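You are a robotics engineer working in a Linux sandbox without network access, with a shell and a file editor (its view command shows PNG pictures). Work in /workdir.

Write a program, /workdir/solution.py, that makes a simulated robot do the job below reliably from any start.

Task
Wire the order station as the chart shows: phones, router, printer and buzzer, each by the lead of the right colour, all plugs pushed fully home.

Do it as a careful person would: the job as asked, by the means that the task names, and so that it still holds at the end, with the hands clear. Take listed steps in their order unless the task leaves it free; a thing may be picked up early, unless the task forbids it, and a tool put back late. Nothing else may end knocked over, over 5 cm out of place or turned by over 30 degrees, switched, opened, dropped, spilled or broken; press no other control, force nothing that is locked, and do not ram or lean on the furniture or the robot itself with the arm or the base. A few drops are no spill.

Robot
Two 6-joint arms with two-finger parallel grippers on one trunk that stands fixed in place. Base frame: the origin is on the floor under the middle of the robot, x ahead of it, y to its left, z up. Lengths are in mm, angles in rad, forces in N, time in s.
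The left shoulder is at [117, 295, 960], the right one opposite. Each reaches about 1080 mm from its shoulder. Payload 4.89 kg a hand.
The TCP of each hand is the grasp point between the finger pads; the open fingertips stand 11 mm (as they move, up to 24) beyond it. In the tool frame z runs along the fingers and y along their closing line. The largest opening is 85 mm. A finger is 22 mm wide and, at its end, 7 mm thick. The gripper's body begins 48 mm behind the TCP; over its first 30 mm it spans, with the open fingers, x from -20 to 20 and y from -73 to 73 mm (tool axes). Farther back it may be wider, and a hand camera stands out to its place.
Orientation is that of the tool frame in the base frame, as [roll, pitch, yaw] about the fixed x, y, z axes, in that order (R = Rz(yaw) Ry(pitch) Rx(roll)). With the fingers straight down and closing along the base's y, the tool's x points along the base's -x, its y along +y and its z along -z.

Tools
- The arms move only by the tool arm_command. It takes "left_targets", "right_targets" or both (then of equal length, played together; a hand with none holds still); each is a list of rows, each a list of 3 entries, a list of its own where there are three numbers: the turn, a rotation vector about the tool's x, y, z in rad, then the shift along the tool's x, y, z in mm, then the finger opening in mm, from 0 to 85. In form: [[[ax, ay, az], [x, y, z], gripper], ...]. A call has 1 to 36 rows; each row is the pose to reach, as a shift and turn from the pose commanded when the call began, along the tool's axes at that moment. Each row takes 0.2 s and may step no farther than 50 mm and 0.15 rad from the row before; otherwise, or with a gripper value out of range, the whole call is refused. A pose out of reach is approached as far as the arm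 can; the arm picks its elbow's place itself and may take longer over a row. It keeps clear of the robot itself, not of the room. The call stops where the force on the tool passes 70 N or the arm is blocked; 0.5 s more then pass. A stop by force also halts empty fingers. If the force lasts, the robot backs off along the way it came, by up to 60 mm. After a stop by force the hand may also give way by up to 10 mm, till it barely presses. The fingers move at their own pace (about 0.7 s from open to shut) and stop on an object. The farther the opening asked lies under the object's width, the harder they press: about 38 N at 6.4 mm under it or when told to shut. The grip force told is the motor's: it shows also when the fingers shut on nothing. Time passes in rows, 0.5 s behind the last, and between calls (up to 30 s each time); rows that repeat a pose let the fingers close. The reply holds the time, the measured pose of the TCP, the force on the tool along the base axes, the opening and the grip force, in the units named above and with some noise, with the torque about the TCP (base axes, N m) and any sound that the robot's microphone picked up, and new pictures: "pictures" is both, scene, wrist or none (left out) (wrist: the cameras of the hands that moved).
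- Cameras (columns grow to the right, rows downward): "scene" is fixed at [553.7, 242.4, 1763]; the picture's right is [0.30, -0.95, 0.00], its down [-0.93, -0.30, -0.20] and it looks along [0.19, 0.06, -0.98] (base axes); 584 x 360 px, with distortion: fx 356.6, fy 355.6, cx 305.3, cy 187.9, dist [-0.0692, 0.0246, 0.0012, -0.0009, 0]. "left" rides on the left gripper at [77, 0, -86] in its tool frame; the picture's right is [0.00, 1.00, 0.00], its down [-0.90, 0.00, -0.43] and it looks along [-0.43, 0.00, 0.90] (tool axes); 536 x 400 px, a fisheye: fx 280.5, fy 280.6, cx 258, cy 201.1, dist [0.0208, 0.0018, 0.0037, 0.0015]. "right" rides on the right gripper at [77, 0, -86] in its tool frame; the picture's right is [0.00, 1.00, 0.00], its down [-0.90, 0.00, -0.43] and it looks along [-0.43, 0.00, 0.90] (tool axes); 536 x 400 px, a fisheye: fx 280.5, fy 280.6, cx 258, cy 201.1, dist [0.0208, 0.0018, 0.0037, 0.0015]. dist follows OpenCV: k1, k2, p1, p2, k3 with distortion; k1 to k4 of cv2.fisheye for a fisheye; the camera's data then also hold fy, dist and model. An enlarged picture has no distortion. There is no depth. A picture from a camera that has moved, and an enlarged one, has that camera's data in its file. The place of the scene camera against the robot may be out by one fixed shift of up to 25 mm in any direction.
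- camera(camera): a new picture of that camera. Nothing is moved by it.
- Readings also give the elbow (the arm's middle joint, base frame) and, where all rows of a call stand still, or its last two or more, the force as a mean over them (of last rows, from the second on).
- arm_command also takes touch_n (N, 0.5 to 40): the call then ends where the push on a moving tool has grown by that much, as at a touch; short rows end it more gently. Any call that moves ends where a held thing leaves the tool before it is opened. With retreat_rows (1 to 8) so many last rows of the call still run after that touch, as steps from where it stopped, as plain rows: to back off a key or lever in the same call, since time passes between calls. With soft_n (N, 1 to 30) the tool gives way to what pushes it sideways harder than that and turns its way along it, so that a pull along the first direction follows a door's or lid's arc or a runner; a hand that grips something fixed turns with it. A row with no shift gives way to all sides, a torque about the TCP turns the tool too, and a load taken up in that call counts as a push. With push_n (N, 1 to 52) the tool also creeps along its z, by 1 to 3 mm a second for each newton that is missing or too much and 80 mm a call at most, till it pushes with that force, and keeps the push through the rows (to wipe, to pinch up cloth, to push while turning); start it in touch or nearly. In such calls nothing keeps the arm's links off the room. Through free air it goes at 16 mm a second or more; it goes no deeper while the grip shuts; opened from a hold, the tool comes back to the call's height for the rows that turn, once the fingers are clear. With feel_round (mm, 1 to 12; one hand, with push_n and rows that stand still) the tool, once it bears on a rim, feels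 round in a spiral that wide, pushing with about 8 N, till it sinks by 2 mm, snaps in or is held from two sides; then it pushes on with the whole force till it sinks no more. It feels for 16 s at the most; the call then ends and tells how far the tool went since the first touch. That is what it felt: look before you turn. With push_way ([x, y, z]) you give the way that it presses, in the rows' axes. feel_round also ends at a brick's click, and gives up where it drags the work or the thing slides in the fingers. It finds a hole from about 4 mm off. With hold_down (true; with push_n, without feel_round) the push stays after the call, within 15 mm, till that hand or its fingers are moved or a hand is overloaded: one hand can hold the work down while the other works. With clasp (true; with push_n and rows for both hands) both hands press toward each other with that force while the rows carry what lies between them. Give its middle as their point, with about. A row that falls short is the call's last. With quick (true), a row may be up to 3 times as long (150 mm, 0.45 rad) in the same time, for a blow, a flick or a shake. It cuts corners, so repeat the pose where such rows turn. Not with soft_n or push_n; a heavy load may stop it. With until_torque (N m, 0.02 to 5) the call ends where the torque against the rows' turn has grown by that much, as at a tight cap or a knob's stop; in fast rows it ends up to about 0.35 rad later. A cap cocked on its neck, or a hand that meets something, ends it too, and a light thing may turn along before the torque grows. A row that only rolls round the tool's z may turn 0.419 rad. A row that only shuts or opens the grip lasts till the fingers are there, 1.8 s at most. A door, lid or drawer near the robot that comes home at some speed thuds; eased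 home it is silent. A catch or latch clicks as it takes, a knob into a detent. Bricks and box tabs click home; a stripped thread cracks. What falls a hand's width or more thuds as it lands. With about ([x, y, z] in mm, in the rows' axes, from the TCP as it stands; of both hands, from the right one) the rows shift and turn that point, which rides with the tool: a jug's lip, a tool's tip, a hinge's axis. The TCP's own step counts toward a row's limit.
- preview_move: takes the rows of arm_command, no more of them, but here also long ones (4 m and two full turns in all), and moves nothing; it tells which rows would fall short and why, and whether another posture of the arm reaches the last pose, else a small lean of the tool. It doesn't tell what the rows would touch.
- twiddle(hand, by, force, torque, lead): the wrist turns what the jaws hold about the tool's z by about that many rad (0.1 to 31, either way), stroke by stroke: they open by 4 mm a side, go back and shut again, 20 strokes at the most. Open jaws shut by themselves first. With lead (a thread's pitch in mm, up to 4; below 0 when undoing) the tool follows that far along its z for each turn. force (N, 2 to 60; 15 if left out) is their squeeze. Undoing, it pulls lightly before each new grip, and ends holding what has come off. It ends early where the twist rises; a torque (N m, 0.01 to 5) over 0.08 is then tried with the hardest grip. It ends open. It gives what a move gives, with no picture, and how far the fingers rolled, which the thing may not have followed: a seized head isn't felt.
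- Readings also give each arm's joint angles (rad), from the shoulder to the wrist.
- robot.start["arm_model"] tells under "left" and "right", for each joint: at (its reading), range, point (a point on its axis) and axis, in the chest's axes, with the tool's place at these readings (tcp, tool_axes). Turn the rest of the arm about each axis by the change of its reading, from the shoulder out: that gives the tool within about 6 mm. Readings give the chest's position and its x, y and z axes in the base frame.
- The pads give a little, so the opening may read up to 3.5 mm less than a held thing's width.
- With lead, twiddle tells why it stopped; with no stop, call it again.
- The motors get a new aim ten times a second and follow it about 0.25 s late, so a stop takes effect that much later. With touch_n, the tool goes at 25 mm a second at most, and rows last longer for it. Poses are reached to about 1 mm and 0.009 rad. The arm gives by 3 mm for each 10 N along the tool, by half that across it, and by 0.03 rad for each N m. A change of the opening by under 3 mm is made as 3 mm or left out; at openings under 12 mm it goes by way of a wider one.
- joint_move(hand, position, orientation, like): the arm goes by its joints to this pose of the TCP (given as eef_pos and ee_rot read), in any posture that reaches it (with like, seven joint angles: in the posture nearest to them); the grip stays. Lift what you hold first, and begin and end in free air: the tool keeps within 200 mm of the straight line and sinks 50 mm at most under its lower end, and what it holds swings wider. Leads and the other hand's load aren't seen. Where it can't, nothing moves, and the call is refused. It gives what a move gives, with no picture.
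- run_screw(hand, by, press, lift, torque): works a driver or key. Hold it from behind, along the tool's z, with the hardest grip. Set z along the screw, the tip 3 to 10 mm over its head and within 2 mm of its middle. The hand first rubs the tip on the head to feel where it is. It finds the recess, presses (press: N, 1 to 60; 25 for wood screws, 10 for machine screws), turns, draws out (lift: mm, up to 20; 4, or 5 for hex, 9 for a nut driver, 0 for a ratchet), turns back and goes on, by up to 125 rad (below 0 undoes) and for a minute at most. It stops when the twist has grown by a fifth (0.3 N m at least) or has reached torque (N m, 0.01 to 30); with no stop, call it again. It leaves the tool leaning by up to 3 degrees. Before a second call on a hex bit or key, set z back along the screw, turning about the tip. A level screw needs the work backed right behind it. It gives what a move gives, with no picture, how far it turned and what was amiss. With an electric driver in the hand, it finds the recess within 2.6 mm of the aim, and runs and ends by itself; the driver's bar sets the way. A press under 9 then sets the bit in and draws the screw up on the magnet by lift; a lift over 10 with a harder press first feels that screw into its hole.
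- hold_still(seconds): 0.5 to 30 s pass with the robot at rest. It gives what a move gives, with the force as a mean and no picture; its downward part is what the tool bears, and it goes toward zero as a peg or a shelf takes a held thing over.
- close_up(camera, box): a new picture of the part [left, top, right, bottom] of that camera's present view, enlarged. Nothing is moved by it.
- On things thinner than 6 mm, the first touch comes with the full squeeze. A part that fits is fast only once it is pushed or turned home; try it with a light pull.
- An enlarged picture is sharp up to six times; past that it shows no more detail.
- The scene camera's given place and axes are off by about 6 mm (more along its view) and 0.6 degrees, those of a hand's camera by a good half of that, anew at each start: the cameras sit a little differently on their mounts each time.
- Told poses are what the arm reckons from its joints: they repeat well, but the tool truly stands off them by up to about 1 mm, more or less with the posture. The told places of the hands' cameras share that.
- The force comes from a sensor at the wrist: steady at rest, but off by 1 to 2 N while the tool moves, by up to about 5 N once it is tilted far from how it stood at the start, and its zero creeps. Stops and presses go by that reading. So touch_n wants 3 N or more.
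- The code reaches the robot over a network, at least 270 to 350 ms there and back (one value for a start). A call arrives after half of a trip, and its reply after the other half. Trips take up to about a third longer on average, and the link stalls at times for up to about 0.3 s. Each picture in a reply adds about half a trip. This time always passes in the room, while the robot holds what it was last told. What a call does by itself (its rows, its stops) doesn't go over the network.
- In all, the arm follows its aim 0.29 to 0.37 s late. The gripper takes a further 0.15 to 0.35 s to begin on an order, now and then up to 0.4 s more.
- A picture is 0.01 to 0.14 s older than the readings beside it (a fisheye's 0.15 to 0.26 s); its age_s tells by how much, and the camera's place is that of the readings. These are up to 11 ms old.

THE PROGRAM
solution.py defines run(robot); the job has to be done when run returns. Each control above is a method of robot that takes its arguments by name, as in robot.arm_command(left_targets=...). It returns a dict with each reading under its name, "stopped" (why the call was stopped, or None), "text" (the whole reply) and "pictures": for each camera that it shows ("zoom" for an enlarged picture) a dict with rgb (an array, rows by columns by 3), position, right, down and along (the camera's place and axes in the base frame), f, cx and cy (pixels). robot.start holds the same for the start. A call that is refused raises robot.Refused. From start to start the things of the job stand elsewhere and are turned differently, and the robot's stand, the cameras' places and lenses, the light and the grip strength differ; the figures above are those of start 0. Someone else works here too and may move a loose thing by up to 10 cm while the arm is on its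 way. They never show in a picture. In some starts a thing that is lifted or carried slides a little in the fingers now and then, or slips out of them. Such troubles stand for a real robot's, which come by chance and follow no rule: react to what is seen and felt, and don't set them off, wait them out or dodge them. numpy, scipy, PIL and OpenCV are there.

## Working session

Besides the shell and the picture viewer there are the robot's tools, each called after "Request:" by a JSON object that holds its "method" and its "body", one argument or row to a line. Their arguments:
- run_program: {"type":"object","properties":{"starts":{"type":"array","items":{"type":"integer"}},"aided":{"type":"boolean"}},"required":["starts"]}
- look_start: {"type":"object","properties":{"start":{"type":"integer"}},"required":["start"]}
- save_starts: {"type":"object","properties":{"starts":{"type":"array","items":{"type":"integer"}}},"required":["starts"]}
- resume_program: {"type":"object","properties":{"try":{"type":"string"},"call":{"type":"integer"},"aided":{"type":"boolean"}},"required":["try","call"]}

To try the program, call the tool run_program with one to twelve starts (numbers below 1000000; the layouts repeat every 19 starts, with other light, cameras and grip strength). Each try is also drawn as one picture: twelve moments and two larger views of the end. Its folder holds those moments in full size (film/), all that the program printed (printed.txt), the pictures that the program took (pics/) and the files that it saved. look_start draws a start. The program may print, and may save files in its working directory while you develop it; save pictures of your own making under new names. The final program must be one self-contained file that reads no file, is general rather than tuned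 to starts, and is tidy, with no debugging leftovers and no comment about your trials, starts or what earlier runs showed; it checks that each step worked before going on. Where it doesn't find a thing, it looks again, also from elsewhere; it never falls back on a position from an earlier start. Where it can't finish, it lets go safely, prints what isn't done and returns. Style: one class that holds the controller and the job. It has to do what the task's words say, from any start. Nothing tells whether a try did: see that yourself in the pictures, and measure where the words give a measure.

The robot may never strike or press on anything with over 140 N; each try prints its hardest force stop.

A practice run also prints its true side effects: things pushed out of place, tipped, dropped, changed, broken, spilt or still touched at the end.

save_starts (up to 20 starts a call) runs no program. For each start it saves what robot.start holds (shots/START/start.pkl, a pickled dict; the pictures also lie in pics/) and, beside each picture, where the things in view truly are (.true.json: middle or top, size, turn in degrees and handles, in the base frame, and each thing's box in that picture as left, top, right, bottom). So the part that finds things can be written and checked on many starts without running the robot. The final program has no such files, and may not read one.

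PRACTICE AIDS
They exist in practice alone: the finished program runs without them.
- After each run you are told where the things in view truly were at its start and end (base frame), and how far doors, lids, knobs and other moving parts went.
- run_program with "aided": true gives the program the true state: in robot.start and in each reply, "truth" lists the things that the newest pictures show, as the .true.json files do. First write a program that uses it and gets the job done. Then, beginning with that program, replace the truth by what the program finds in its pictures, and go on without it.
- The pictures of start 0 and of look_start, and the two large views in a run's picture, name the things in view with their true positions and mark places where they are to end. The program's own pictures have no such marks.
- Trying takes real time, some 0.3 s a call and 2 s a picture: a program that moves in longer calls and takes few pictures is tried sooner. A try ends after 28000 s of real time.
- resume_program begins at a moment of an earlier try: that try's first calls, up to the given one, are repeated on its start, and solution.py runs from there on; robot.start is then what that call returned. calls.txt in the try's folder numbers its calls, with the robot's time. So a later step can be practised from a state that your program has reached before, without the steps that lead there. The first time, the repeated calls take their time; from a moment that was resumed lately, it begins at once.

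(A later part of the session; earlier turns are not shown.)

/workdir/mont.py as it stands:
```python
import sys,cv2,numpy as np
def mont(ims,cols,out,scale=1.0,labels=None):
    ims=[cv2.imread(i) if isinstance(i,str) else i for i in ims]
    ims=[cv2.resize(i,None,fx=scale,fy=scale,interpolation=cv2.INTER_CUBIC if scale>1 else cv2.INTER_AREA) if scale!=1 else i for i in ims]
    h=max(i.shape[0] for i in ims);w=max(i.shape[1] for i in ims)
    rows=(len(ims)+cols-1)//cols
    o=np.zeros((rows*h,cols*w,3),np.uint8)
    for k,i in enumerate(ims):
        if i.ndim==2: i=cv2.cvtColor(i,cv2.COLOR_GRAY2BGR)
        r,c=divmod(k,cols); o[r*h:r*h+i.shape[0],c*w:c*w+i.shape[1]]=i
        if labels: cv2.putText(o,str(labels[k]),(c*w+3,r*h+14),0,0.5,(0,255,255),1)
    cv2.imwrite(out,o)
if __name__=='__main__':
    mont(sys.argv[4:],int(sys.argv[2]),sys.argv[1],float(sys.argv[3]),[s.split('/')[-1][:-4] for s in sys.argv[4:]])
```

View /workdir/v/a.png

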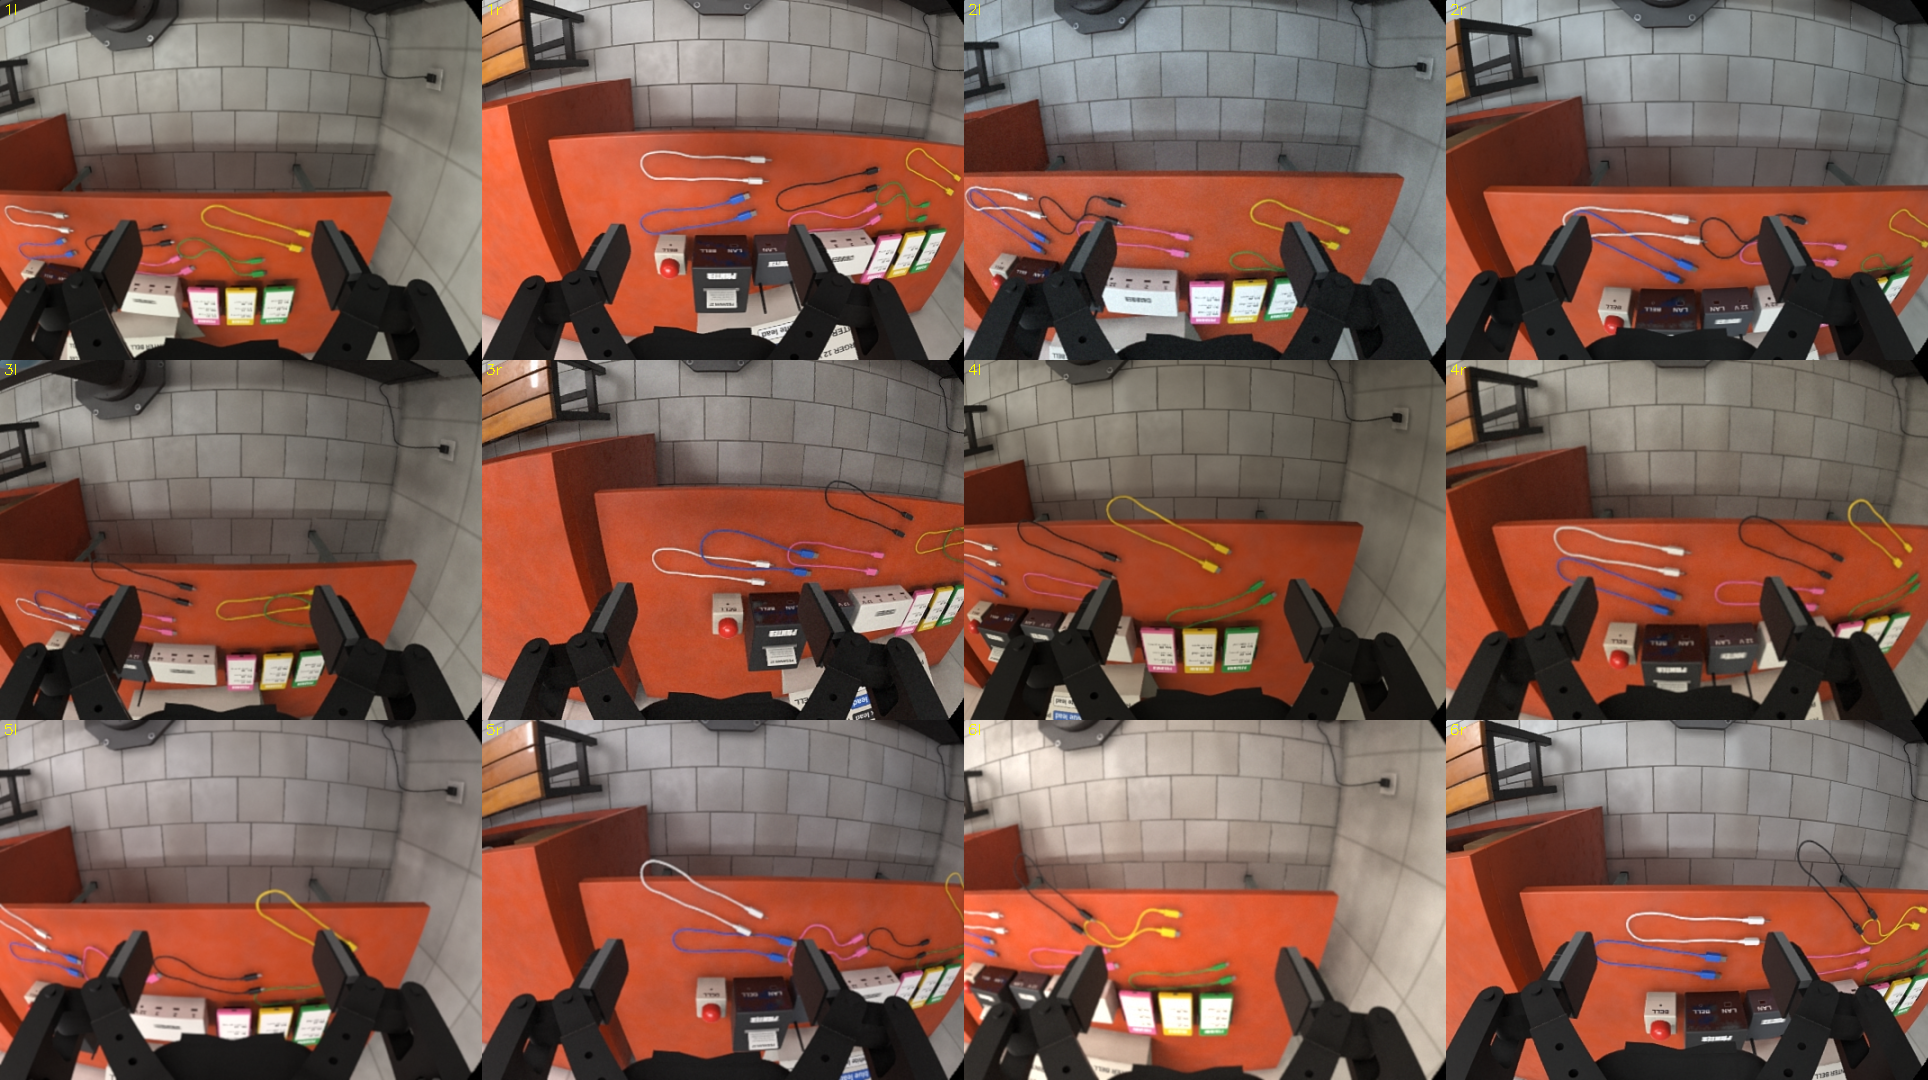

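```bash
cd /workdir; cat > base.py <<'E'
import numpy as np, cv2, time, os, pickle
from scipy.spatial.transform import Rotation as Rot
def Rz(a): return Rot.from_euler('z',a).as_matrix()
def Ry(a): return Rot.from_euler('y',a).as_matrix()
def Rx(a): return Rot.from_euler('x',a).as_matrix()
DOWN=np.diag([-1.,1,-1])
def tool(yaw,tilt=0.):
    # tilt>0: fingers point forward-down (forward = yaw direction), camera behind and low
    return Rz(yaw)@Ry(-tilt)@DOWN
class B:
    def __init__(s,r):
        s.r=r; s.last=r.start; s.cmd={}; s.grip={}; s.n=0
        for h in('left','right'): s.cmd[h]=s.pose(h); s.grip[h]=min(85,max(0,s.last[h+'_opening']))
    def pose(s,h):
        return np.array(s.last[h+'_eef_pos'],float),Rot.from_euler('xyz',s.last[h+'_ee_rot']).as_matrix()
    def move(s,h,p,R=None,g=None,step=45,hold=0,**kw):
        p0,R0=s.cmd[h]; R=R0 if R is None else R; p=np.array(p,float)
        if g is not None: s.grip[h]=g
        rv=Rot.from_matrix(R0.T@R).as_rotvec(); d=R0.T@(p-p0)
        n=max(1,int(np.ceil(max(np.linalg.norm(d)/step,np.linalg.norm(rv)/0.14))))
        rows=[[(rv*k/n).tolist(),(d*k/n).tolist(),float(s.grip[h])] for k in list(range(1,n+1))+[n]*hold]
        s.last=s.r.arm_command(**{h+'_targets':rows},**kw)
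        s.cmd[h]=s.pose(h) if s.last['stopped'] else (p,R)
        q,Q=s.pose(h)
        print('move',h,np.round(p,1),'err',np.round(q-p,1),np.round(Rot.from_matrix(Q@R.T).as_rotvec(),3),'F',s.last[h+'_force'],'open',s.last[h+'_opening'],s.last['stopped'])
        return s.last
    def keep(s,name,rep):
        with open(name+'.pkl','wb') as f: pickle.dump(rep,f)
        for c,p in rep['pictures'].items(): cv2.imwrite(f'{name}_{c}.png',p['rgb'][...,::-1])
        return rep
    def shot(s,name,cam): return s.keep(name,s.r.camera(camera=cam))
    def zoom(s,name,cam,box): return s.keep(name,s.r.close_up(camera=cam,box=box))
E
cat base.py - > solution.py <<'E'
def run(r):
    print(os.getcwd(), os.listdir('.'), os.path.exists('/workdir/base.py'), os.cpu_count())
    print(r.start.get('truth'))
    b=B(r)
    x=b.move('left',[760,520,900],tool(0,0.3),pictures='both'); print(x['text']); b.keep('a',x)
    x=b.zoom('az','left',[160,60,360,210]); print(x['text']); print({k:v for k,v in x['pictures']['zoom'].items() if k!='rgb'},x['pictures']['zoom']['rgb'].shape)
    b.move('left',[780,540,830],tool(0,0.5)); b.shot('b','left')
    b.move('left',[760,320,830],tool(0,0.5)); b.shot('c','left')
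    b.move('left',[600,500,1000],tool(0,0))
    b.move('right',[740,150,830],tool(0,0.5)); b.shot('d','right')
    b.move('right',[740,0,830],tool(0,0.5)); b.shot('e','right')
    b.move('right',[700,60,860],tool(0,0)); x=b.shot('f','right')
    print(x.get('truth'))
    b.move('right',[560,-50,1000],tool(0,0))
E
```

```text
(no output)
```

Request:
{"method": "run_program", "body": {
  "starts": [0],
  "aided": true
}}

```text
start 0: the program ran to its end; ended at 21 s after 14 calls; force stops 0; side effects: none; picture: runs/002_start0/film.png
truly, at the start (base frame, mm): green lead middle [765.0, 518.0, 742.0]; green plug middle [795.0, 638.0, 745.0], turned 24.0 degrees; green plug middle [755.0, 619.0, 744.0], turned 24.0 degrees; yellow lead middle [639.0, 493.0, 742.0]; yellow plug middle [691.0, 611.0, 745.0], turned -14.0 degrees; yellow plug middle [648.0, 621.0, 744.0], turned -14.0 degrees; pink lead middle [762.0, 224.0, 743.0]; pink plug middle [739.0, 352.0, 745.0], turned 18.0 degrees; pink plug middle [701.0, 335.0, 745.0], turned 20.0 degrees; black lead middle [739.0, 303.0, 743.0]; black plug middle [767.0, 428.0, 746.0], turned 1.0 degrees; black plug middle [723.0, 431.0, 746.0], turned -4.0 degrees; blue lead middle [725.0, -25.0, 742.0]; blue plug middle [774.0, 96.0, 746.0], turned -12.0 degrees; blue plug middle [731.0, 105.0, 746.0], turned -12.0 degrees; white lead middle [639.0, -2.0, 742.0]
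truly, at the end (base frame, mm): green lead middle [765.0, 518.0, 742.0]; green plug middle [795.0, 638.0, 745.0], turned 24.0 degrees; green plug middle [755.0, 619.0, 744.0], turned 24.0 degrees; yellow lead middle [639.0, 493.0, 742.0]; yellow plug middle [691.0, 611.0, 745.0], turned -14.0 degrees; yellow plug middle [648.0, 621.0, 744.0], turned -14.0 degrees; pink lead middle [762.0, 224.0, 743.0]; pink plug middle [739.0, 352.0, 745.0], turned 18.0 degrees; pink plug middle [701.0, 335.0, 745.0], turned 20.0 degrees; black lead middle [739.0, 303.0, 743.0]; black plug middle [767.0, 428.0, 746.0], turned 1.0 degrees; black plug middle [723.0, 431.0, 746.0], turned -4.0 degrees; blue lead middle [725.0, -25.0, 742.0]; blue plug middle [774.0, 96.0, 746.0], turned -12.0 degrees; blue plug middle [731.0, 105.0, 746.0], turned -12.0 degrees; white lead middle [639.0, -2.0, 742.0]
[804.0, 618.0, 745.0], [697.0, 481.0, 742.0], [763.0, 445.0, 742.0], [812.0, 599.0, 743.0]], 'top_z': 745.0}, {'name': 'green plug', 'centre': [795.0, 638.0, 745.0], 'size': [17.0, 10.0, 47.0], 'yaw': 24.0, 'tilt': 90, 'foot_top_z': [740.0, 750.0]}, {'name': 'green plug', 'centre': [755.0, 619.0, 744.0], 'size': [13.0, 9.0, 44.0], 'yaw': 24.0, 'tilt': 90, 'foot_top_z': [740.0, 749.0]}, {'name': 'yellow lead', 'centre': [639.0, 493.0, 742.0], 'corners': [[643.0, 601.0, 744.0], [601.0, 414.0, 742.0], [635.0, 401.0, 742.0], [685.0, 591.0, 745.0]], 'top_z': 745.0}, {'name': 'pink lead', 'centre': [762.0, 224.0, 743.0], 'corners': [[746.0, 331.0, 745.0], [708.0, 316.0, 746.0], [778.0, 136.0, 742.0], [811.0, 150.0, 742.0]], 'top_z': 746.0}, {'name': 'pink plug', 'centre': [739.0, 352.0, 745.0], 'size': [17.0, 10.0, 47.0], 'yaw': 18.0, 'tilt': 90, 'foot_top_z': [740.0, 750.0]}, {'name': 'pink plug',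 'centre': [701.0, 335.0, 745.0], 'size': [13.0, 9.0, 44.0], 'yaw': 20.0, 'tilt': 88, 'foot_top_z': [740.0, 750.0]}, {'name': 'black lead', 'centre': [739.0, 303.0, 743.0], 'corners': [[721.0, 409.0, 746.0], [714.0, 217.0, 744.0], [752.0, 218.0, 745.0], [767.0, 406.0, 746.0]], 'top_z': 746.0}, {'name': 'black plug', 'centre': [767.0, 428.0, 746.0], 'size': [12.0, 12.0, 48.0], 'yaw': 1.0, 'tilt': 90, 'foot_top_z': [740.0, 752.0]}, {'name': 'black plug', 'centre': [723.0, 431.0, 746.0], 'size': [12.0, 12.0, 48.0], 'yaw': -4.0, 'tilt': 90, 'foot_top_z': [740.0, 752.0]}, {'name': 'blue lead', 'centre': [725.0, -25.0, 742.0], 'corners': [[726.0, 82.0, 746.0], [691.0, -108.0, 742.0], [726.0, -114.0, 742.0], [769.0, 73.0, 746.0]], 'top_z': 746.0}, {'name': 'blue plug', 'centre': [774.0, 96.0, 746.0], 'size': [15.0, 12.0, 51.0], 'yaw': -12.0, 'tilt': 90, 'foot_top_z': [740.0, 752.0]}, {'name': 'blue plug', 'centre': [731.0, 105.0, 746.0], 'size': [15.0, 12.0, 51.0], 'yaw': -12.0, 'tilt': 90, 'foot_top_z': [740.0, 752.0]}, {'name': 'white lead', 'centre': [639.0, -2.0, 742.0], 'corners': [[632.0, 105.0, 745.0], [606.0, -86.0, 742.0], [645.0, -88.0, 742.0], [676.0, 99.0, 745.0]], 'top_z': 745.0}, {'name': 'white plug', 'centre': [679.0, 123.0, 745.0], 'size': [11.0, 11.0, 52.0], 'yaw': -8.0, 'tilt': 90, 'foot_top_z': [740.0, 751.0]}, {'name': 'white plug', 'centre': [636.0, 129.0, 745.0], 'size': [11.0, 11.0, 52.0], 'yaw': -8.0, 'tilt': 90, 'foot_top_z': [740.0, 751.0]}]
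move right [ 560.  -50. 1000.] err [-0.2  0.  -0.1] [ 0.004 -0.004  0.002] F [1.0, 0.5, -0.1] open 85.1 None
```

```bash
cd /workdir; ls -R runs | head -70; cut -c1-400 runs/002_start0/printed.txt; cat runs/002_start0/calls.txt | cut -c1-200
```

```text
runs:
002_start0

runs/002_start0:
a.pkl
a_left.png
a_scene.png
az.pkl
az_zoom.png
b.pkl
b_left.png
c.pkl
c_left.png
calls.txt
d.pkl
d_right.png
e.pkl
e_right.png
f.pkl
f_right.png
film
film.png
pics
printed.txt
solution.py

runs/002_start0/film:
00_0s.png
01_0s.png
02_2s.png
03_2s.png
04_7s.png
05_7s.png
06_13s.png
07_13s.png
08_18s.png
09_18s.png
10_21s.png
11_21s.png

runs/002_start0/pics:
000_left.json
000_left.png
000_right.json
000_right.png
000_scene.json
000_scene.png
001_left.json
001_left.png
001_scene.json
001_scene.png
002_zoom.json
002_zoom.png
004_left.json
004_left.png
007_left.json
007_left.png
011_right.json
011_right.png
013_right.json
013_right.png
015_right.json
015_right.png
/workdir/runs/002_start0 ['.link', 'solution.py', 'printed.txt', 'pics'] True 2
[{'name': 'green lead', 'centre': [765.0, 518.0, 742.0], 'corners': [[804.0, 618.0, 745.0], [697.0, 481.0, 742.0], [763.0, 445.0, 742.0], [812.0, 599.0, 743.0]], 'top_z': 745.0}, {'name': 'green plug', 'centre': [795.0, 638.0, 745.0], 'size': [17.0, 10.0, 47.0], 'yaw': 24.0, 'tilt': 90, 'foot_top_z': [740.0, 750.0]}, {'name': 'green plug', 'centre': [755.0, 619.0, 744.0], 'size': [13.0, 9.0, 44.0]
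move left [760. 520. 900.] err [-0.2 -0.1 -0.3] [ 0.002  0.001 -0.001] F [0.0, -0.8, -0.4] open 85.1 None
time_s: 2.1
left_eef_pos: [759.8, 519.9, 899.7]
left_ee_rot: [3.14, 0.299, 3.14]
left_force: [0.0, -0.8, -0.4]
left_wrist_torque: [0.1, 0.01, 0.08]
left_opening: 85.1
left_finger_force: 0.1
left_joint angles: [-0.37, 0.508, 0.0, 1.682, 2.47, 1.466, -0.356]
left_elbow: [255.0, 488.1, 1331.0]
right_eef_pos: [559.6, -36.6, 1028.1]
right_ee_rot: [3.14, 0.002, -3.14]
right_force: [0.3, -0.5, 0.0]
right_wrist_torque: [0.08, 0.04, 0.0]
right_opening: 85.1
right_finger_force: 0.0
right_joint angles: [0.44, 0.321, 0.0, 1.492, 1.815, 1.571, 0.44]
right_elbow: [177.9, -357.0, 1363.0]
left joints allow a turn about the tool's z of: [2.618, -3.316]
chest position: [-0.0, 0.1, 960.1]
chest axes: [[1.0, -0.0001, -0.0001], [0.0001, 1.0, -0.0001], [0.0001, 0.0001, 1.0]]
2.36 times; it has an f, cx and cy of its own
{'position': array([661.5, 521. , 959.6]), 'right': array([-8.0e-04,  1.0e+00,  1.8e-03]), 'down': array([ 7.337e-01, -6.000e-04,  6.795e-01]), 'along': array([ 0.6795,  0.0019, -0.7337]), 'f': 660.9, 'cx': 261.9, 'cy': 446.1, 'age_s': 0.166} (536, 536, 3)
move left [780. 540. 830.] err [-0.5  0.1  0.7] [-0.     0.002 -0.001] F [-0.6, -0.7, -0.2] open 85.1 None
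move left [760. 320. 830.] err [-0.3 -0.1 -0.3] [0.001 0.002 0.   ] F [-0.8, -0.3, -0.7] open 85.1 None
move left [ 600.  500. 1000.] err [-0.3 -0.1  0.1] [ 0.002 -0.005 -0.004] F [-0.6, 0.1, -0.6] open 85.1 None
move right [740. 150. 830.] err [ 0.   0.2 -0.6] [0.001 0.001 0.002] F [1.0, 0.2, -1.6] open 85.1 None
move right [740.   0. 830.] err [-0.1 -0.3  0. ] [ 0.005 -0.001  0.004] F [1.4, 0.3, -1.6] open 85.1 None
move right [700.  60. 860.] err [-0.2  0.3  0. ] [ 0.002 -0.004  0.002] F [0.5, -0.2, -0.8] open 85.1 None
[{'name': 'green lead', 'centre': [765.0, 518.0, 742.0], 'corners': [[804.0, 618.0, 745.0], [697.0, 481.0, 742.0], [763.0, 445.0, 742.0], [812.0, 599.0, 743.0]], 'top_z': 745.0}, {'name': 'green plug', 'centre': [795.0, 638.0, 745.0], 'size': [17.0, 10.0, 47.0], 'yaw': 24.0, 'tilt': 90, 'foot_top_z': [740.0, 750.0]}, {'name': 'green plug', 'centre': [755.0, 619.0, 744.0], 'size': [13.0, 9.0, 44.0]
move right [ 560.  -50. 1000.] err [-0.2  0.  -0.1] [ 0.004 -0.004  0.002] F [1.0, 0.5, -0.1] open 85.1 None
1 2.1 s arm_command
2 2.8 s close_up
3 4.4 s arm_command
4 4.7 s camera
5 7.1 s arm_command
6 7.4 s camera
7 10.0 s arm_command
8 13.0 s arm_command
9 13.3 s camera
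10 15.3 s arm_command
11 15.7 s camera
12 17.7 s arm_command
13 18.0 s camera
14 20.4 s arm_command
```

View /workdir/runs/002_start0/film.png

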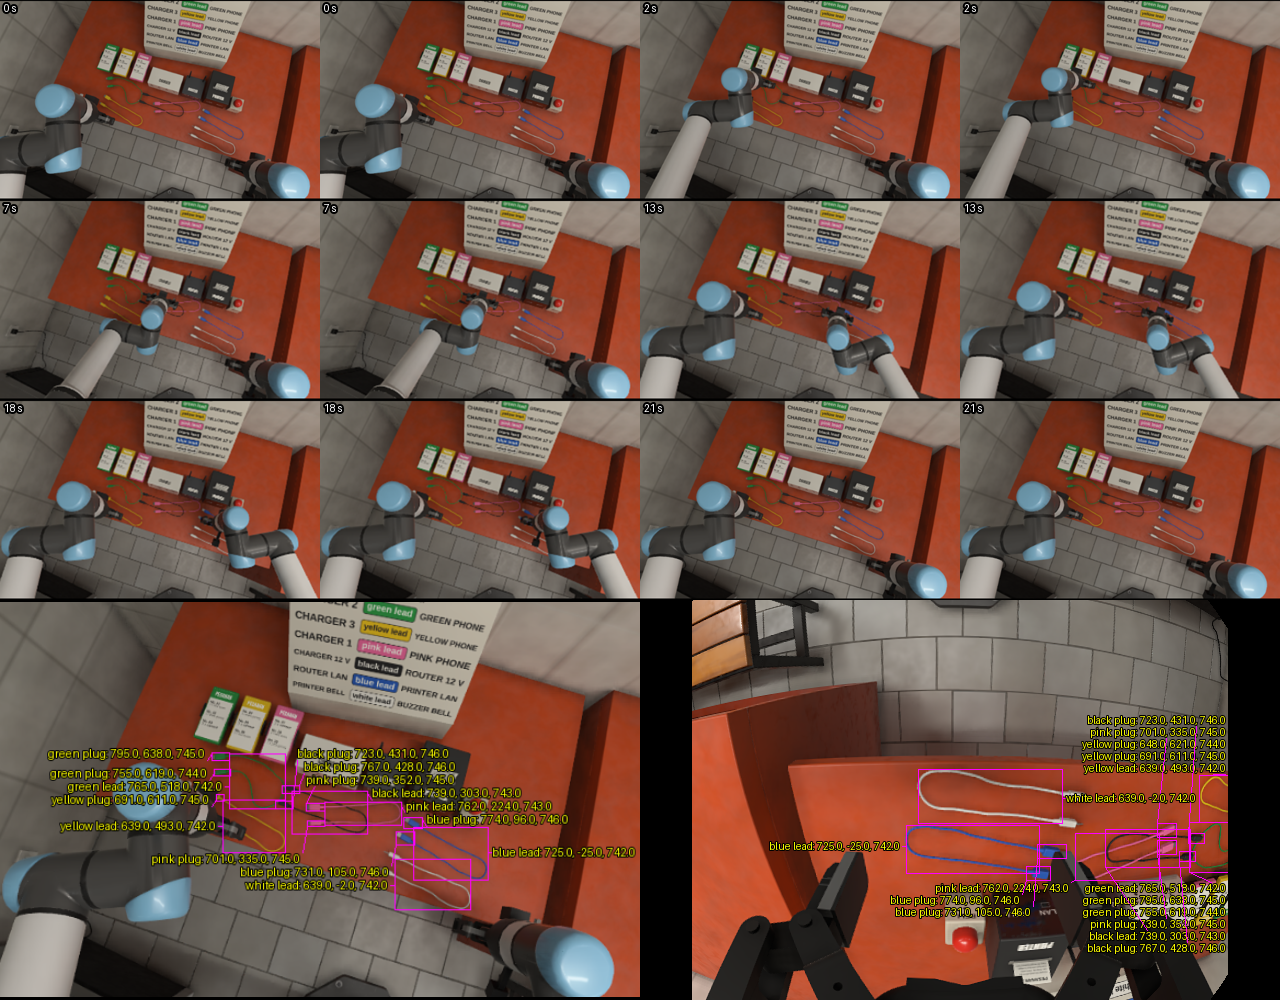

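```bash
cd /workdir; R=runs/002_start0; python3 mont.py v/a.png 3 1.2 $R/a_left.png $R/b_left.png $R/c_left.png $R/d_right.png $R/e_right.png $R/f_right.png; tail -2 $R/printed.txt | python3 -c "
import sys,ast
l=sys.stdin.readline()
for t in ast.literal_eval(l): print(t['name'],t['centre'],t.get('size'))"
```

```text
green lead [765.0, 518.0, 742.0] None
green plug [795.0, 638.0, 745.0] [17.0, 10.0, 47.0]
green plug [755.0, 619.0, 744.0] [13.0, 9.0, 44.0]
yellow lead [639.0, 493.0, 742.0] None
pink lead [762.0, 224.0, 743.0] None
pink plug [739.0, 352.0, 745.0] [17.0, 10.0, 47.0]
pink plug [701.0, 335.0, 745.0] [13.0, 9.0, 44.0]
black lead [739.0, 303.0, 743.0] None
black plug [767.0, 428.0, 746.0] [12.0, 12.0, 48.0]
black plug [723.0, 431.0, 746.0] [12.0, 12.0, 48.0]
blue lead [725.0, -25.0, 742.0] None
blue plug [774.0, 96.0, 746.0] [15.0, 12.0, 51.0]
blue plug [731.0, 105.0, 746.0] [15.0, 12.0, 51.0]
white lead [639.0, -2.0, 742.0] None
white plug [679.0, 123.0, 745.0] [11.0, 11.0, 52.0]
white plug [636.0, 129.0, 745.0] [11.0, 11.0, 52.0]
```

View /workdir/v/a.png

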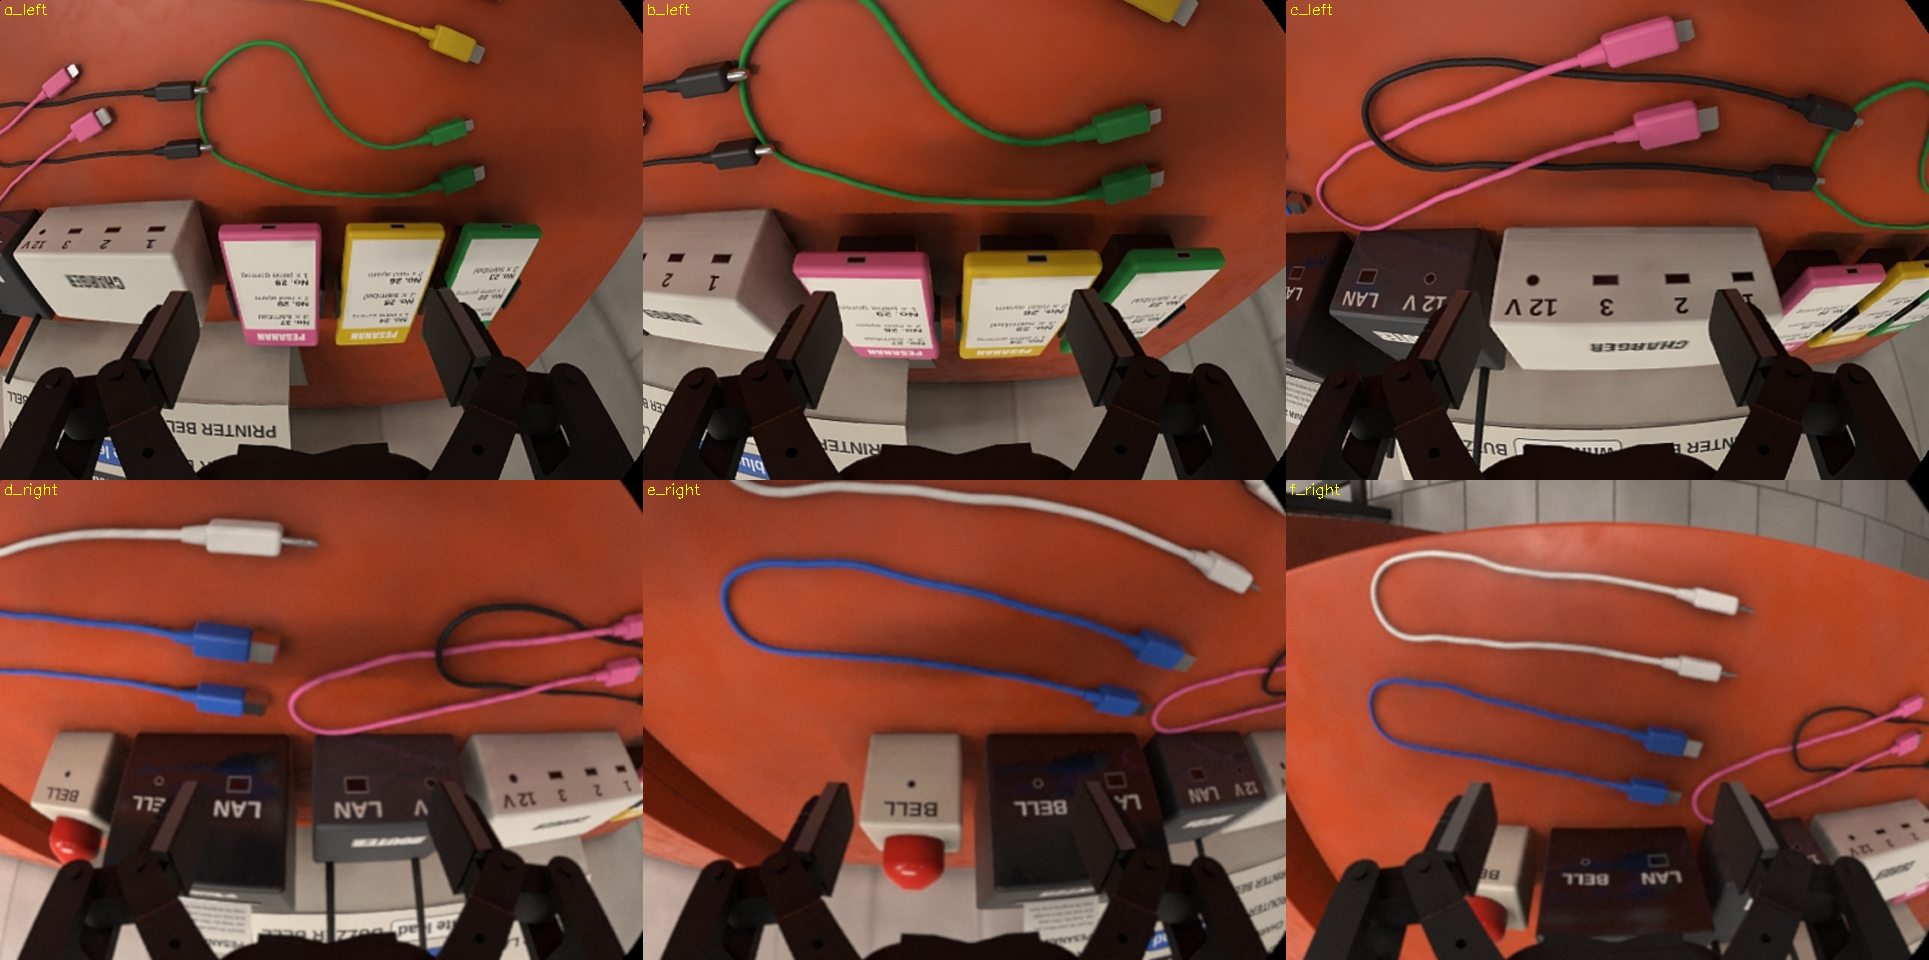

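View /workdir/runs/002_start0/az_zoom.png

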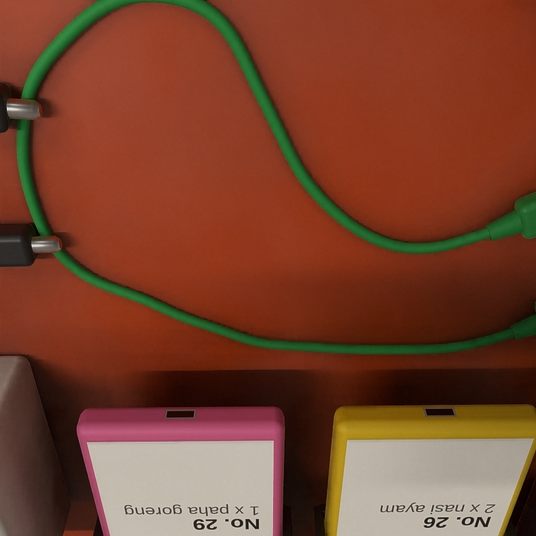

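```bash
cd /workdir; cat >> base.py <<'E'
    def cam(s,h):
        p,R=s.pose(h); c=dict(s.r.start['pictures'][h])
        p0=np.array(s.r.start[h+'_eef_pos']); R0=Rot.from_euler('xyz',s.r.start[h+'_ee_rot']).as_matrix()
        M=R@R0.T
        c['position']=p+M@(c['position']-p0)
        for k in('right','down','along'): c[k]=M@c[k]
        return c
    def zoom_at(s,name,h,P,half):
        c=s.cam(h); uv=project(c,P); k=half*c['f']/np.linalg.norm(np.array(P)-c['position'])
        box=[max(0,uv[0]-k),max(0,uv[1]-k),min(536,uv[0]+k),min(400,uv[1]+k)]
        x=s.zoom(name,h,[int(round(v)) for v in box]); print(name,np.round(box),x['text'][:80]); return x
def axes(c): return np.array([c['right'],c['down'],c['along']],float)
def project(c,P):
    q=(np.asarray(P,float)-c['position'])@axes(c).T
    x,y,z=q[...,0],q[...,1],q[...,2]
    if c.get('model')=='fisheye':
        r=np.hypot(x,y)+1e-9; t=np.arctan2(r,z); k=c['dist']
        d=t*(1+k[0]*t**2+k[1]*t**4+k[2]*t**6+k[3]*t**8)/r; x,y=x*d,y*d
    else:
        x,y=x/z,y/z
        if c.get('dist') is not None:
            k1,k2,p1,p2,k3=c['dist']; r2=x*x+y*y; m=1+k1*r2+k2*r2**2+k3*r2**3
            x,y=x*m+2*p1*x*y+p2*(r2+2*x*x),y*m+p1*(r2+2*y*y)+2*p2*x*y
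    return np.stack([c['cx']+c['f']*x,c['cy']+c.get('fy',c['f'])*y],-1)
def ray(c,uv):
    uv=np.asarray(uv,float); sh=uv.shape[:-1]
    K=np.array([[c['f'],0,c['cx']],[0,c.get('fy',c['f']),c['cy']],[0,0,1.]])
    if c.get('model')=='fisheye': n=cv2.fisheye.undistortPoints(uv.reshape(-1,1,2),K,np.array(c['dist'],float))
    else: n=cv2.undistortPoints(uv.reshape(-1,1,2),K,np.array(c.get('dist',[0]*5),float))
    d=np.concatenate([n.reshape(-1,2),np.ones((len(n),1))],1)@axes(c)
    return (d/np.linalg.norm(d,axis=1,keepdims=True)).reshape(sh+(3,))
def hit(c,uv,p0,n):
    d=ray(c,uv); t=((np.array(p0)-c['position'])@n)/(d@n); return c['position']+d*t[...,None]
def tri(obs):
    A=np.zeros((3,3));b=np.zeros(3)
    for c,uv in obs:
        d=ray(c,uv);M=np.eye(3)-np.outer(d,d);A+=M;b+=M@c['position']
    P=np.linalg.solve(A,b); return P,[np.round(project(c,P)-uv,1) for c,uv in obs]
def ortho(c,o,u,v,w,h,res):
    # picture of the plane o+a*u+b*v, centred on o
    a=(np.arange(int(w*res))-(int(w*res)-1)/2)/res; b=(np.arange(int(h*res))-(int(h*res)-1)/2)/res
    P=np.array(o,float)+a[None,:,None]*np.array(u,float)+b[:,None,None]*np.array(v,float)
    m=project(c,P).astype(np.float32)
    return cv2.remap(c['rgb'],m[...,0],m[...,1],cv2.INTER_LINEAR)
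def load(f):
    d=pickle.load(open(f,'rb')); p=d['pictures']; return p.get('zoom') or p.get('left') or p.get('right') or p['scene']
E
python3 - <<'E'
from base import *
R='runs/002_start0/'
a,b,c,d,e,f=[pickle.load(open(R+k+'.pkl','rb'))['pictures'] for k in 'abcdef']
a,b,c,d,e,f=a['left'],b['left'],c['left'],d['right'],e['right'],f['right']
def P(x,y): return np.array([(x%643.2)/1.2,(y%480)/1.2])
print('pink',tri([(a,P(281,227)),(b,P(856,259)),(c,P(1851,271))]))
print('yel',tri([(a,P(397,226)),(b,P(1037,258))]))
print('green',tri([(a,P(505,226)),(b,P(1184,255))]))
print('c1',tri([(a,P(157,228)),(b,P(721,258)),(c,P(1742,276))]))
print('c2',tri([(a,P(112,229)),(b,P(676,257)),(c,P(1677,278))]))
print('c3',tri([(a,P(75,230)),(c,P(1605,279))]))
print('c12',tri([(a,P(42,232)),(c,P(1533,280))]))
print('rlan',tri([(d,P(356,784)),(e,P(1197,774))]))
print('r12',tri([(d,P(430,782)),(c,P(1430,278))]))
print('plan',tri([(d,P(239,783)),(e,P(1115,779))]))
print('pbell',tri([(d,P(160,780)),(e,P(1038,782))]))
print('bell',tri([(d,P(67,774)),(e,P(911,784))]))
E
```

```text
pink (array([814.5444546 , 496.04818822, 776.89642977]), [array([-5.8, -1.2]), array([7.3, 0.3]), array([0.9, 0.9])])
yel (array([816.71853725, 585.55307514, 774.60945241]), [array([ 0.2, -0. ]), array([-0.3, -0. ])])
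green (array([812.5147945 , 676.42170208, 777.23506115]), [array([ 1. , -0.6]), array([-1.4,  0.5])])
c1 (array([813.0887709 , 406.45625575, 778.45210531]), [array([-0.5, -1.3]), array([ 1.1, -0.1]), array([-0.3,  1.7])])
c2 (array([813.02793101, 366.31191793, 778.82872173]), [array([ 0.2, -1.3]), array([0.4, 0. ]), array([-0.6,  1.8])])
c3 (array([814.857239  , 326.12093706, 777.67494856]), [array([ 0.5, -0.9]), array([-0.6,  1.4])])
c12 (array([815.62668641, 285.68591262, 778.35218568]), [array([ 0.6, -1. ]), array([-0.7,  1.7])])
rlan (array([818.54293264, 179.62006664, 780.39937006]), [array([0. , 0.3]), array([-0. , -0.2])])
r12 (array([810.72805455, 224.95336338, 782.09484583]), [array([ 0.1, -2.3]), array([-0.3,  2.4])])
plan (array([818.77883464, 107.44766407, 779.71460637]), [array([-0.,  0.]), array([-0., -0.])])
pbell (array([819.27404412,  53.62744671, 779.34284861]), [array([ 0. , -0.1]), array([0. , 0.1])])
bell (array([818.68439676, -25.36706565, 780.09001883]), [array([-0. ,  0.1]), array([ 0. , -0.1])])
```

```bash
cd /workdir; cat > solution.py <<'E'
import sys; sys.path.insert(0,'/workdir')
from base import *
def run(r):
    b=B(r); t=time.time()
    def T(s): print('real',s,round(time.time()-t,1))
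    b.move('left',[760,585,810],tool(0,0.4)); T('move')
    x=b.zoom_at('ph6','left',[815,585,777],20); T('zoom'); print([q['name'] for q in x['truth']])
    b.zoom_at('ph2','left',[815,585,777],90)
    b.zoom('full','left',[0,0,536,400])
    b.move('left',[760,366,810],tool(0,0.4))
    b.zoom_at('usb6','left',[815,366,777],20)
    x=b.zoom_at('ch2','left',[815,350,777],90); print([q['name'] for q in x['truth']])
    b.move('left',[760,286,810],tool(0,0.4))
    b.zoom_at('c12','left',[815,286,777],20)
    b.move('left',[760,226,810],tool(0,0.4))
    b.zoom_at('r12','left',[815,226,777],20)
    b.zoom_at('ro2','left',[815,205,777],70)
    # plugs from the top
    for n,P in dict(pa=[739,352,745],pc=[701,335,745],bk=[767,428,745],bl=[731,105,745],wh=[679,123,745]).items():
        b.move('left',[P[0]+45,P[1],860] if n!='bk' else [P[0]+10,P[1],860],tool(0,-0.2)); b.zoom_at(n+'_top','left',P,32)
        b.move('left',[P[0]-25,P[1],815],tool(0,0.5)); b.zoom_at(n+'_side','left',P,32)
    b.move('left',[600,500,1000],tool(0,0))
    for n,y in dict(rlan=180,plan=107,pbell=53,bell=-25).items():
        b.move('right',[760,y,810],tool(0,0.4)); b.zoom_at(n,'right',[815,y,777],20)
        if n in('plan','bell'): b.zoom_at(n+'2','right',[815,y-10,787],80)
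    b.move('right',[560,-50,1000],tool(0,0)); T('end')
E
```

```text
(no output)
```

Request:
{"method": "run_program", "body": {
  "starts": [0],
  "aided": true
}}

```text
start 0: the program ran to its end; ended at 54 s after 44 calls; force stops 0; side effects: none; picture: runs/003_start0/film.png
truly, at the start (base frame, mm): green lead middle [765.0, 518.0, 742.0]; green plug middle [795.0, 638.0, 745.0], turned 24.0 degrees; green plug middle [755.0, 619.0, 744.0], turned 24.0 degrees; yellow lead middle [639.0, 493.0, 742.0]; yellow plug middle [691.0, 611.0, 745.0], turned -14.0 degrees; yellow plug middle [648.0, 621.0, 744.0], turned -14.0 degrees; pink lead middle [762.0, 224.0, 743.0]; pink plug middle [739.0, 352.0, 745.0], turned 18.0 degrees; pink plug middle [701.0, 335.0, 745.0], turned 20.0 degrees; black lead middle [739.0, 303.0, 743.0]; black plug middle [767.0, 428.0, 746.0], turned 1.0 degrees; black plug middle [723.0, 431.0, 746.0], turned -4.0 degrees; blue lead middle [725.0, -25.0, 742.0]; blue plug middle [774.0, 96.0, 746.0], turned -12.0 degrees; blue plug middle [731.0, 105.0, 746.0], turned -12.0 degrees; white lead middle [639.0, -2.0, 742.0]
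truly, at the end (base frame, mm): green lead middle [765.0, 518.0, 742.0]; green plug middle [795.0, 638.0, 745.0], turned 24.0 degrees; green plug middle [755.0, 619.0, 744.0], turned 24.0 degrees; yellow lead middle [639.0, 493.0, 742.0]; yellow plug middle [691.0, 611.0, 745.0], turned -14.0 degrees; yellow plug middle [648.0, 621.0, 744.0], turned -14.0 degrees; pink lead middle [762.0, 224.0, 743.0]; pink plug middle [739.0, 352.0, 745.0], turned 18.0 degrees; pink plug middle [701.0, 335.0, 745.0], turned 20.0 degrees; black lead middle [739.0, 303.0, 743.0]; black plug middle [767.0, 428.0, 746.0], turned 1.0 degrees; black plug middle [723.0, 431.0, 746.0], turned -4.0 degrees; blue lead middle [725.0, -25.0, 742.0]; blue plug middle [774.0, 96.0, 746.0], turned -12.0 degrees; blue plug middle [731.0, 105.0, 746.0], turned -12.0 degrees; white lead middle [639.0, -2.0, 742.0]
0.1 -0.6] [ 0.002 -0.001  0.001] F [0.5, 0.2, -0.5] open 85.1 None
pc_top [215. 107. 298. 191.] 6.08 times; it has an f, cx and cy of its own
move left [676. 335. 815.] err [-0.2  0.  -0.2] [0.001 0.001 0.002] F [-1.1, -0.9, -0.3] open 85.1 None
pc_side [204. 133. 308. 237.] 5.00 times; it has an f, cx and cy of its own
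move left [777. 428. 860.] err [-0.5  0.4 -0.1] [ 0.002 -0.003 -0.001] F [-0.7, 0.6, -0.7] open 85.1 None
bk_top [215. 153. 296. 234.] 6.51 times; it has an f, cx and cy of its own
move left [742. 428. 815.] err [0.  0.5 0.1] [0.003 0.004 0.001] F [-0.5, -1.1, 0.2] open 85.1 None
bk_side [203. 132. 307. 236.] 5.00 times; it has an f, cx and cy of its own
move left [776. 105. 860.] err [-0.2  0.3 -0.5] [0.002 0.001 0.003] F [0.4, 0.4, -0.3] open 85.1 None
bl_top [214. 107. 298. 191.] 6.08 times; it has an f, cx and cy of its own
move left [706. 105. 815.] err [-0.1  0.9 -0.5] [ 0.001  0.002 -0.001] F [-0.4, -1.7, -0.4] open 85.1 None
bl_side [203. 133. 307. 237.] 5.00 times; it has an f, cx and cy of its own
move left [724. 123. 860.] err [-0.6  0.9 -0.1] [ 0.002 -0.003 -0.002] F [0.3, 0.6, -0.3] open 85.1 None
wh_top [213. 107. 297. 191.] 6.07 times; it has an f, cx and cy of its own
move left [654. 123. 815.] err [ 0.1  0.8 -0.2] [ 0.003  0.001 -0.003] F [-0.5, -0.6, -0.5] open 85.1 None
wh_side [202. 132. 307. 236.] 4.95 times; it has an f, cx and cy of its own
move left [ 600.  500. 1000.] err [-0.4  0.  -0.2] [-0.002 -0.005 -0.006] F [-0.4, 0.5, -0.7] open 85.1 None
move right [760. 180. 810.] err [ 0.2 -0.6 -0.2] [ 0.001  0.002 -0.005] F [1.0, -0.1, -1.4] open 85.1 None
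rlan [227. 240. 290. 303.] 7.13 times; it has an f, cx and cy of its own
move right [760. 107. 810.] err [ 0.1 -0.2 -0.2] [ 0.005 -0.001 -0.003] F [0.8, 0.7, -1.7] open 85.1 None
plan [226. 240. 289. 303.] 7.13 times; it has an f, cx and cy of its own
plan2 [113. 157. 370. 400.] 1.60 times; it has an f, cx and cy of its own
move right [760.  53. 810.] err [-0.3 -0.2  0. ] [ 0.005 -0.001 -0.001] F [0.9, 1.1, -1.0] open 85.1 None
pbell [226. 240. 289. 303.] 7.13 times; it has an f, cx and cy of its own
move right [760. -25. 810.] err [-0.7  0.1 -0.1] [ 0.005 -0.001 -0.001] F [1.2, 0.5, -1.7] open 85.1 None
bell [226. 240. 288. 303.] 7.13 times; it has an f, cx and cy of its own
bell2 [113. 158. 369. 400.] 1.61 times; it has an f, cx and cy of its own
move right [ 560.  -50. 1000.] err [-0.1  0.1 -0.5] [ 0.002 -0.003 -0.002] F [0.5, 0.2, -0.6] open 85.1 None
real end 86.7
```

```bash
cd /workdir; R=runs/003_start0; grep -E "real|^\[|times" $R/printed.txt | head -12; python3 mont.py v/a.png 4 0.9 $R/{ph6,usb6,c12,r12,rlan,plan,pbell,bell,ph2,ch2,ro2,plan2}_zoom.png;  python3 mont.py v/b.png 4 0.9 $R/{pa_top,pa_side,pc_top,pc_side,bk_top,bk_side,bl_top,bl_side,wh_top,wh_side,full,bell2}_zoom.png
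```

```text
real move 2.0
ph6 [225. 239. 287. 302.] 7.13 times; it has an f, cx and cy of its own
real zoom 3.7
['green lead', 'green plug', 'green plug', 'yellow lead', 'yellow plug', 'yellow plug', 'pink lead', 'pink plug', 'pink plug', 'black lead', 'black plug', 'black plug', 'blue lead', 'blue plug', 'blue plug', 'white lead']
ph2 [116. 130. 397. 400.] 1.45 times; it has an f, cx and cy of its own
usb6 [225. 239. 288. 302.] 7.13 times; it has an f, cx and cy of its own
ch2 [ 91. 130. 371. 400.] 1.43 times; it has an f, cx and cy of its own
['green lead', 'green plug', 'green plug', 'yellow lead', 'yellow plug', 'yellow plug', 'pink lead', 'pink plug', 'pink plug', 'black lead', 'black plug', 'black plug', 'blue lead', 'blue plug', 'blue plug', 'white lead']
c12 [225. 239. 287. 302.] 7.13 times; it has an f, cx and cy of its own
r12 [225. 239. 288. 302.] 7.13 times; it has an f, cx and cy of its own
ro2 [115. 162. 332. 379.] 2.00 times; it has an f, cx and cy of its own
pa_top [215. 108. 298. 191.] 6.16 times; it has an f, cx and cy of its own
```

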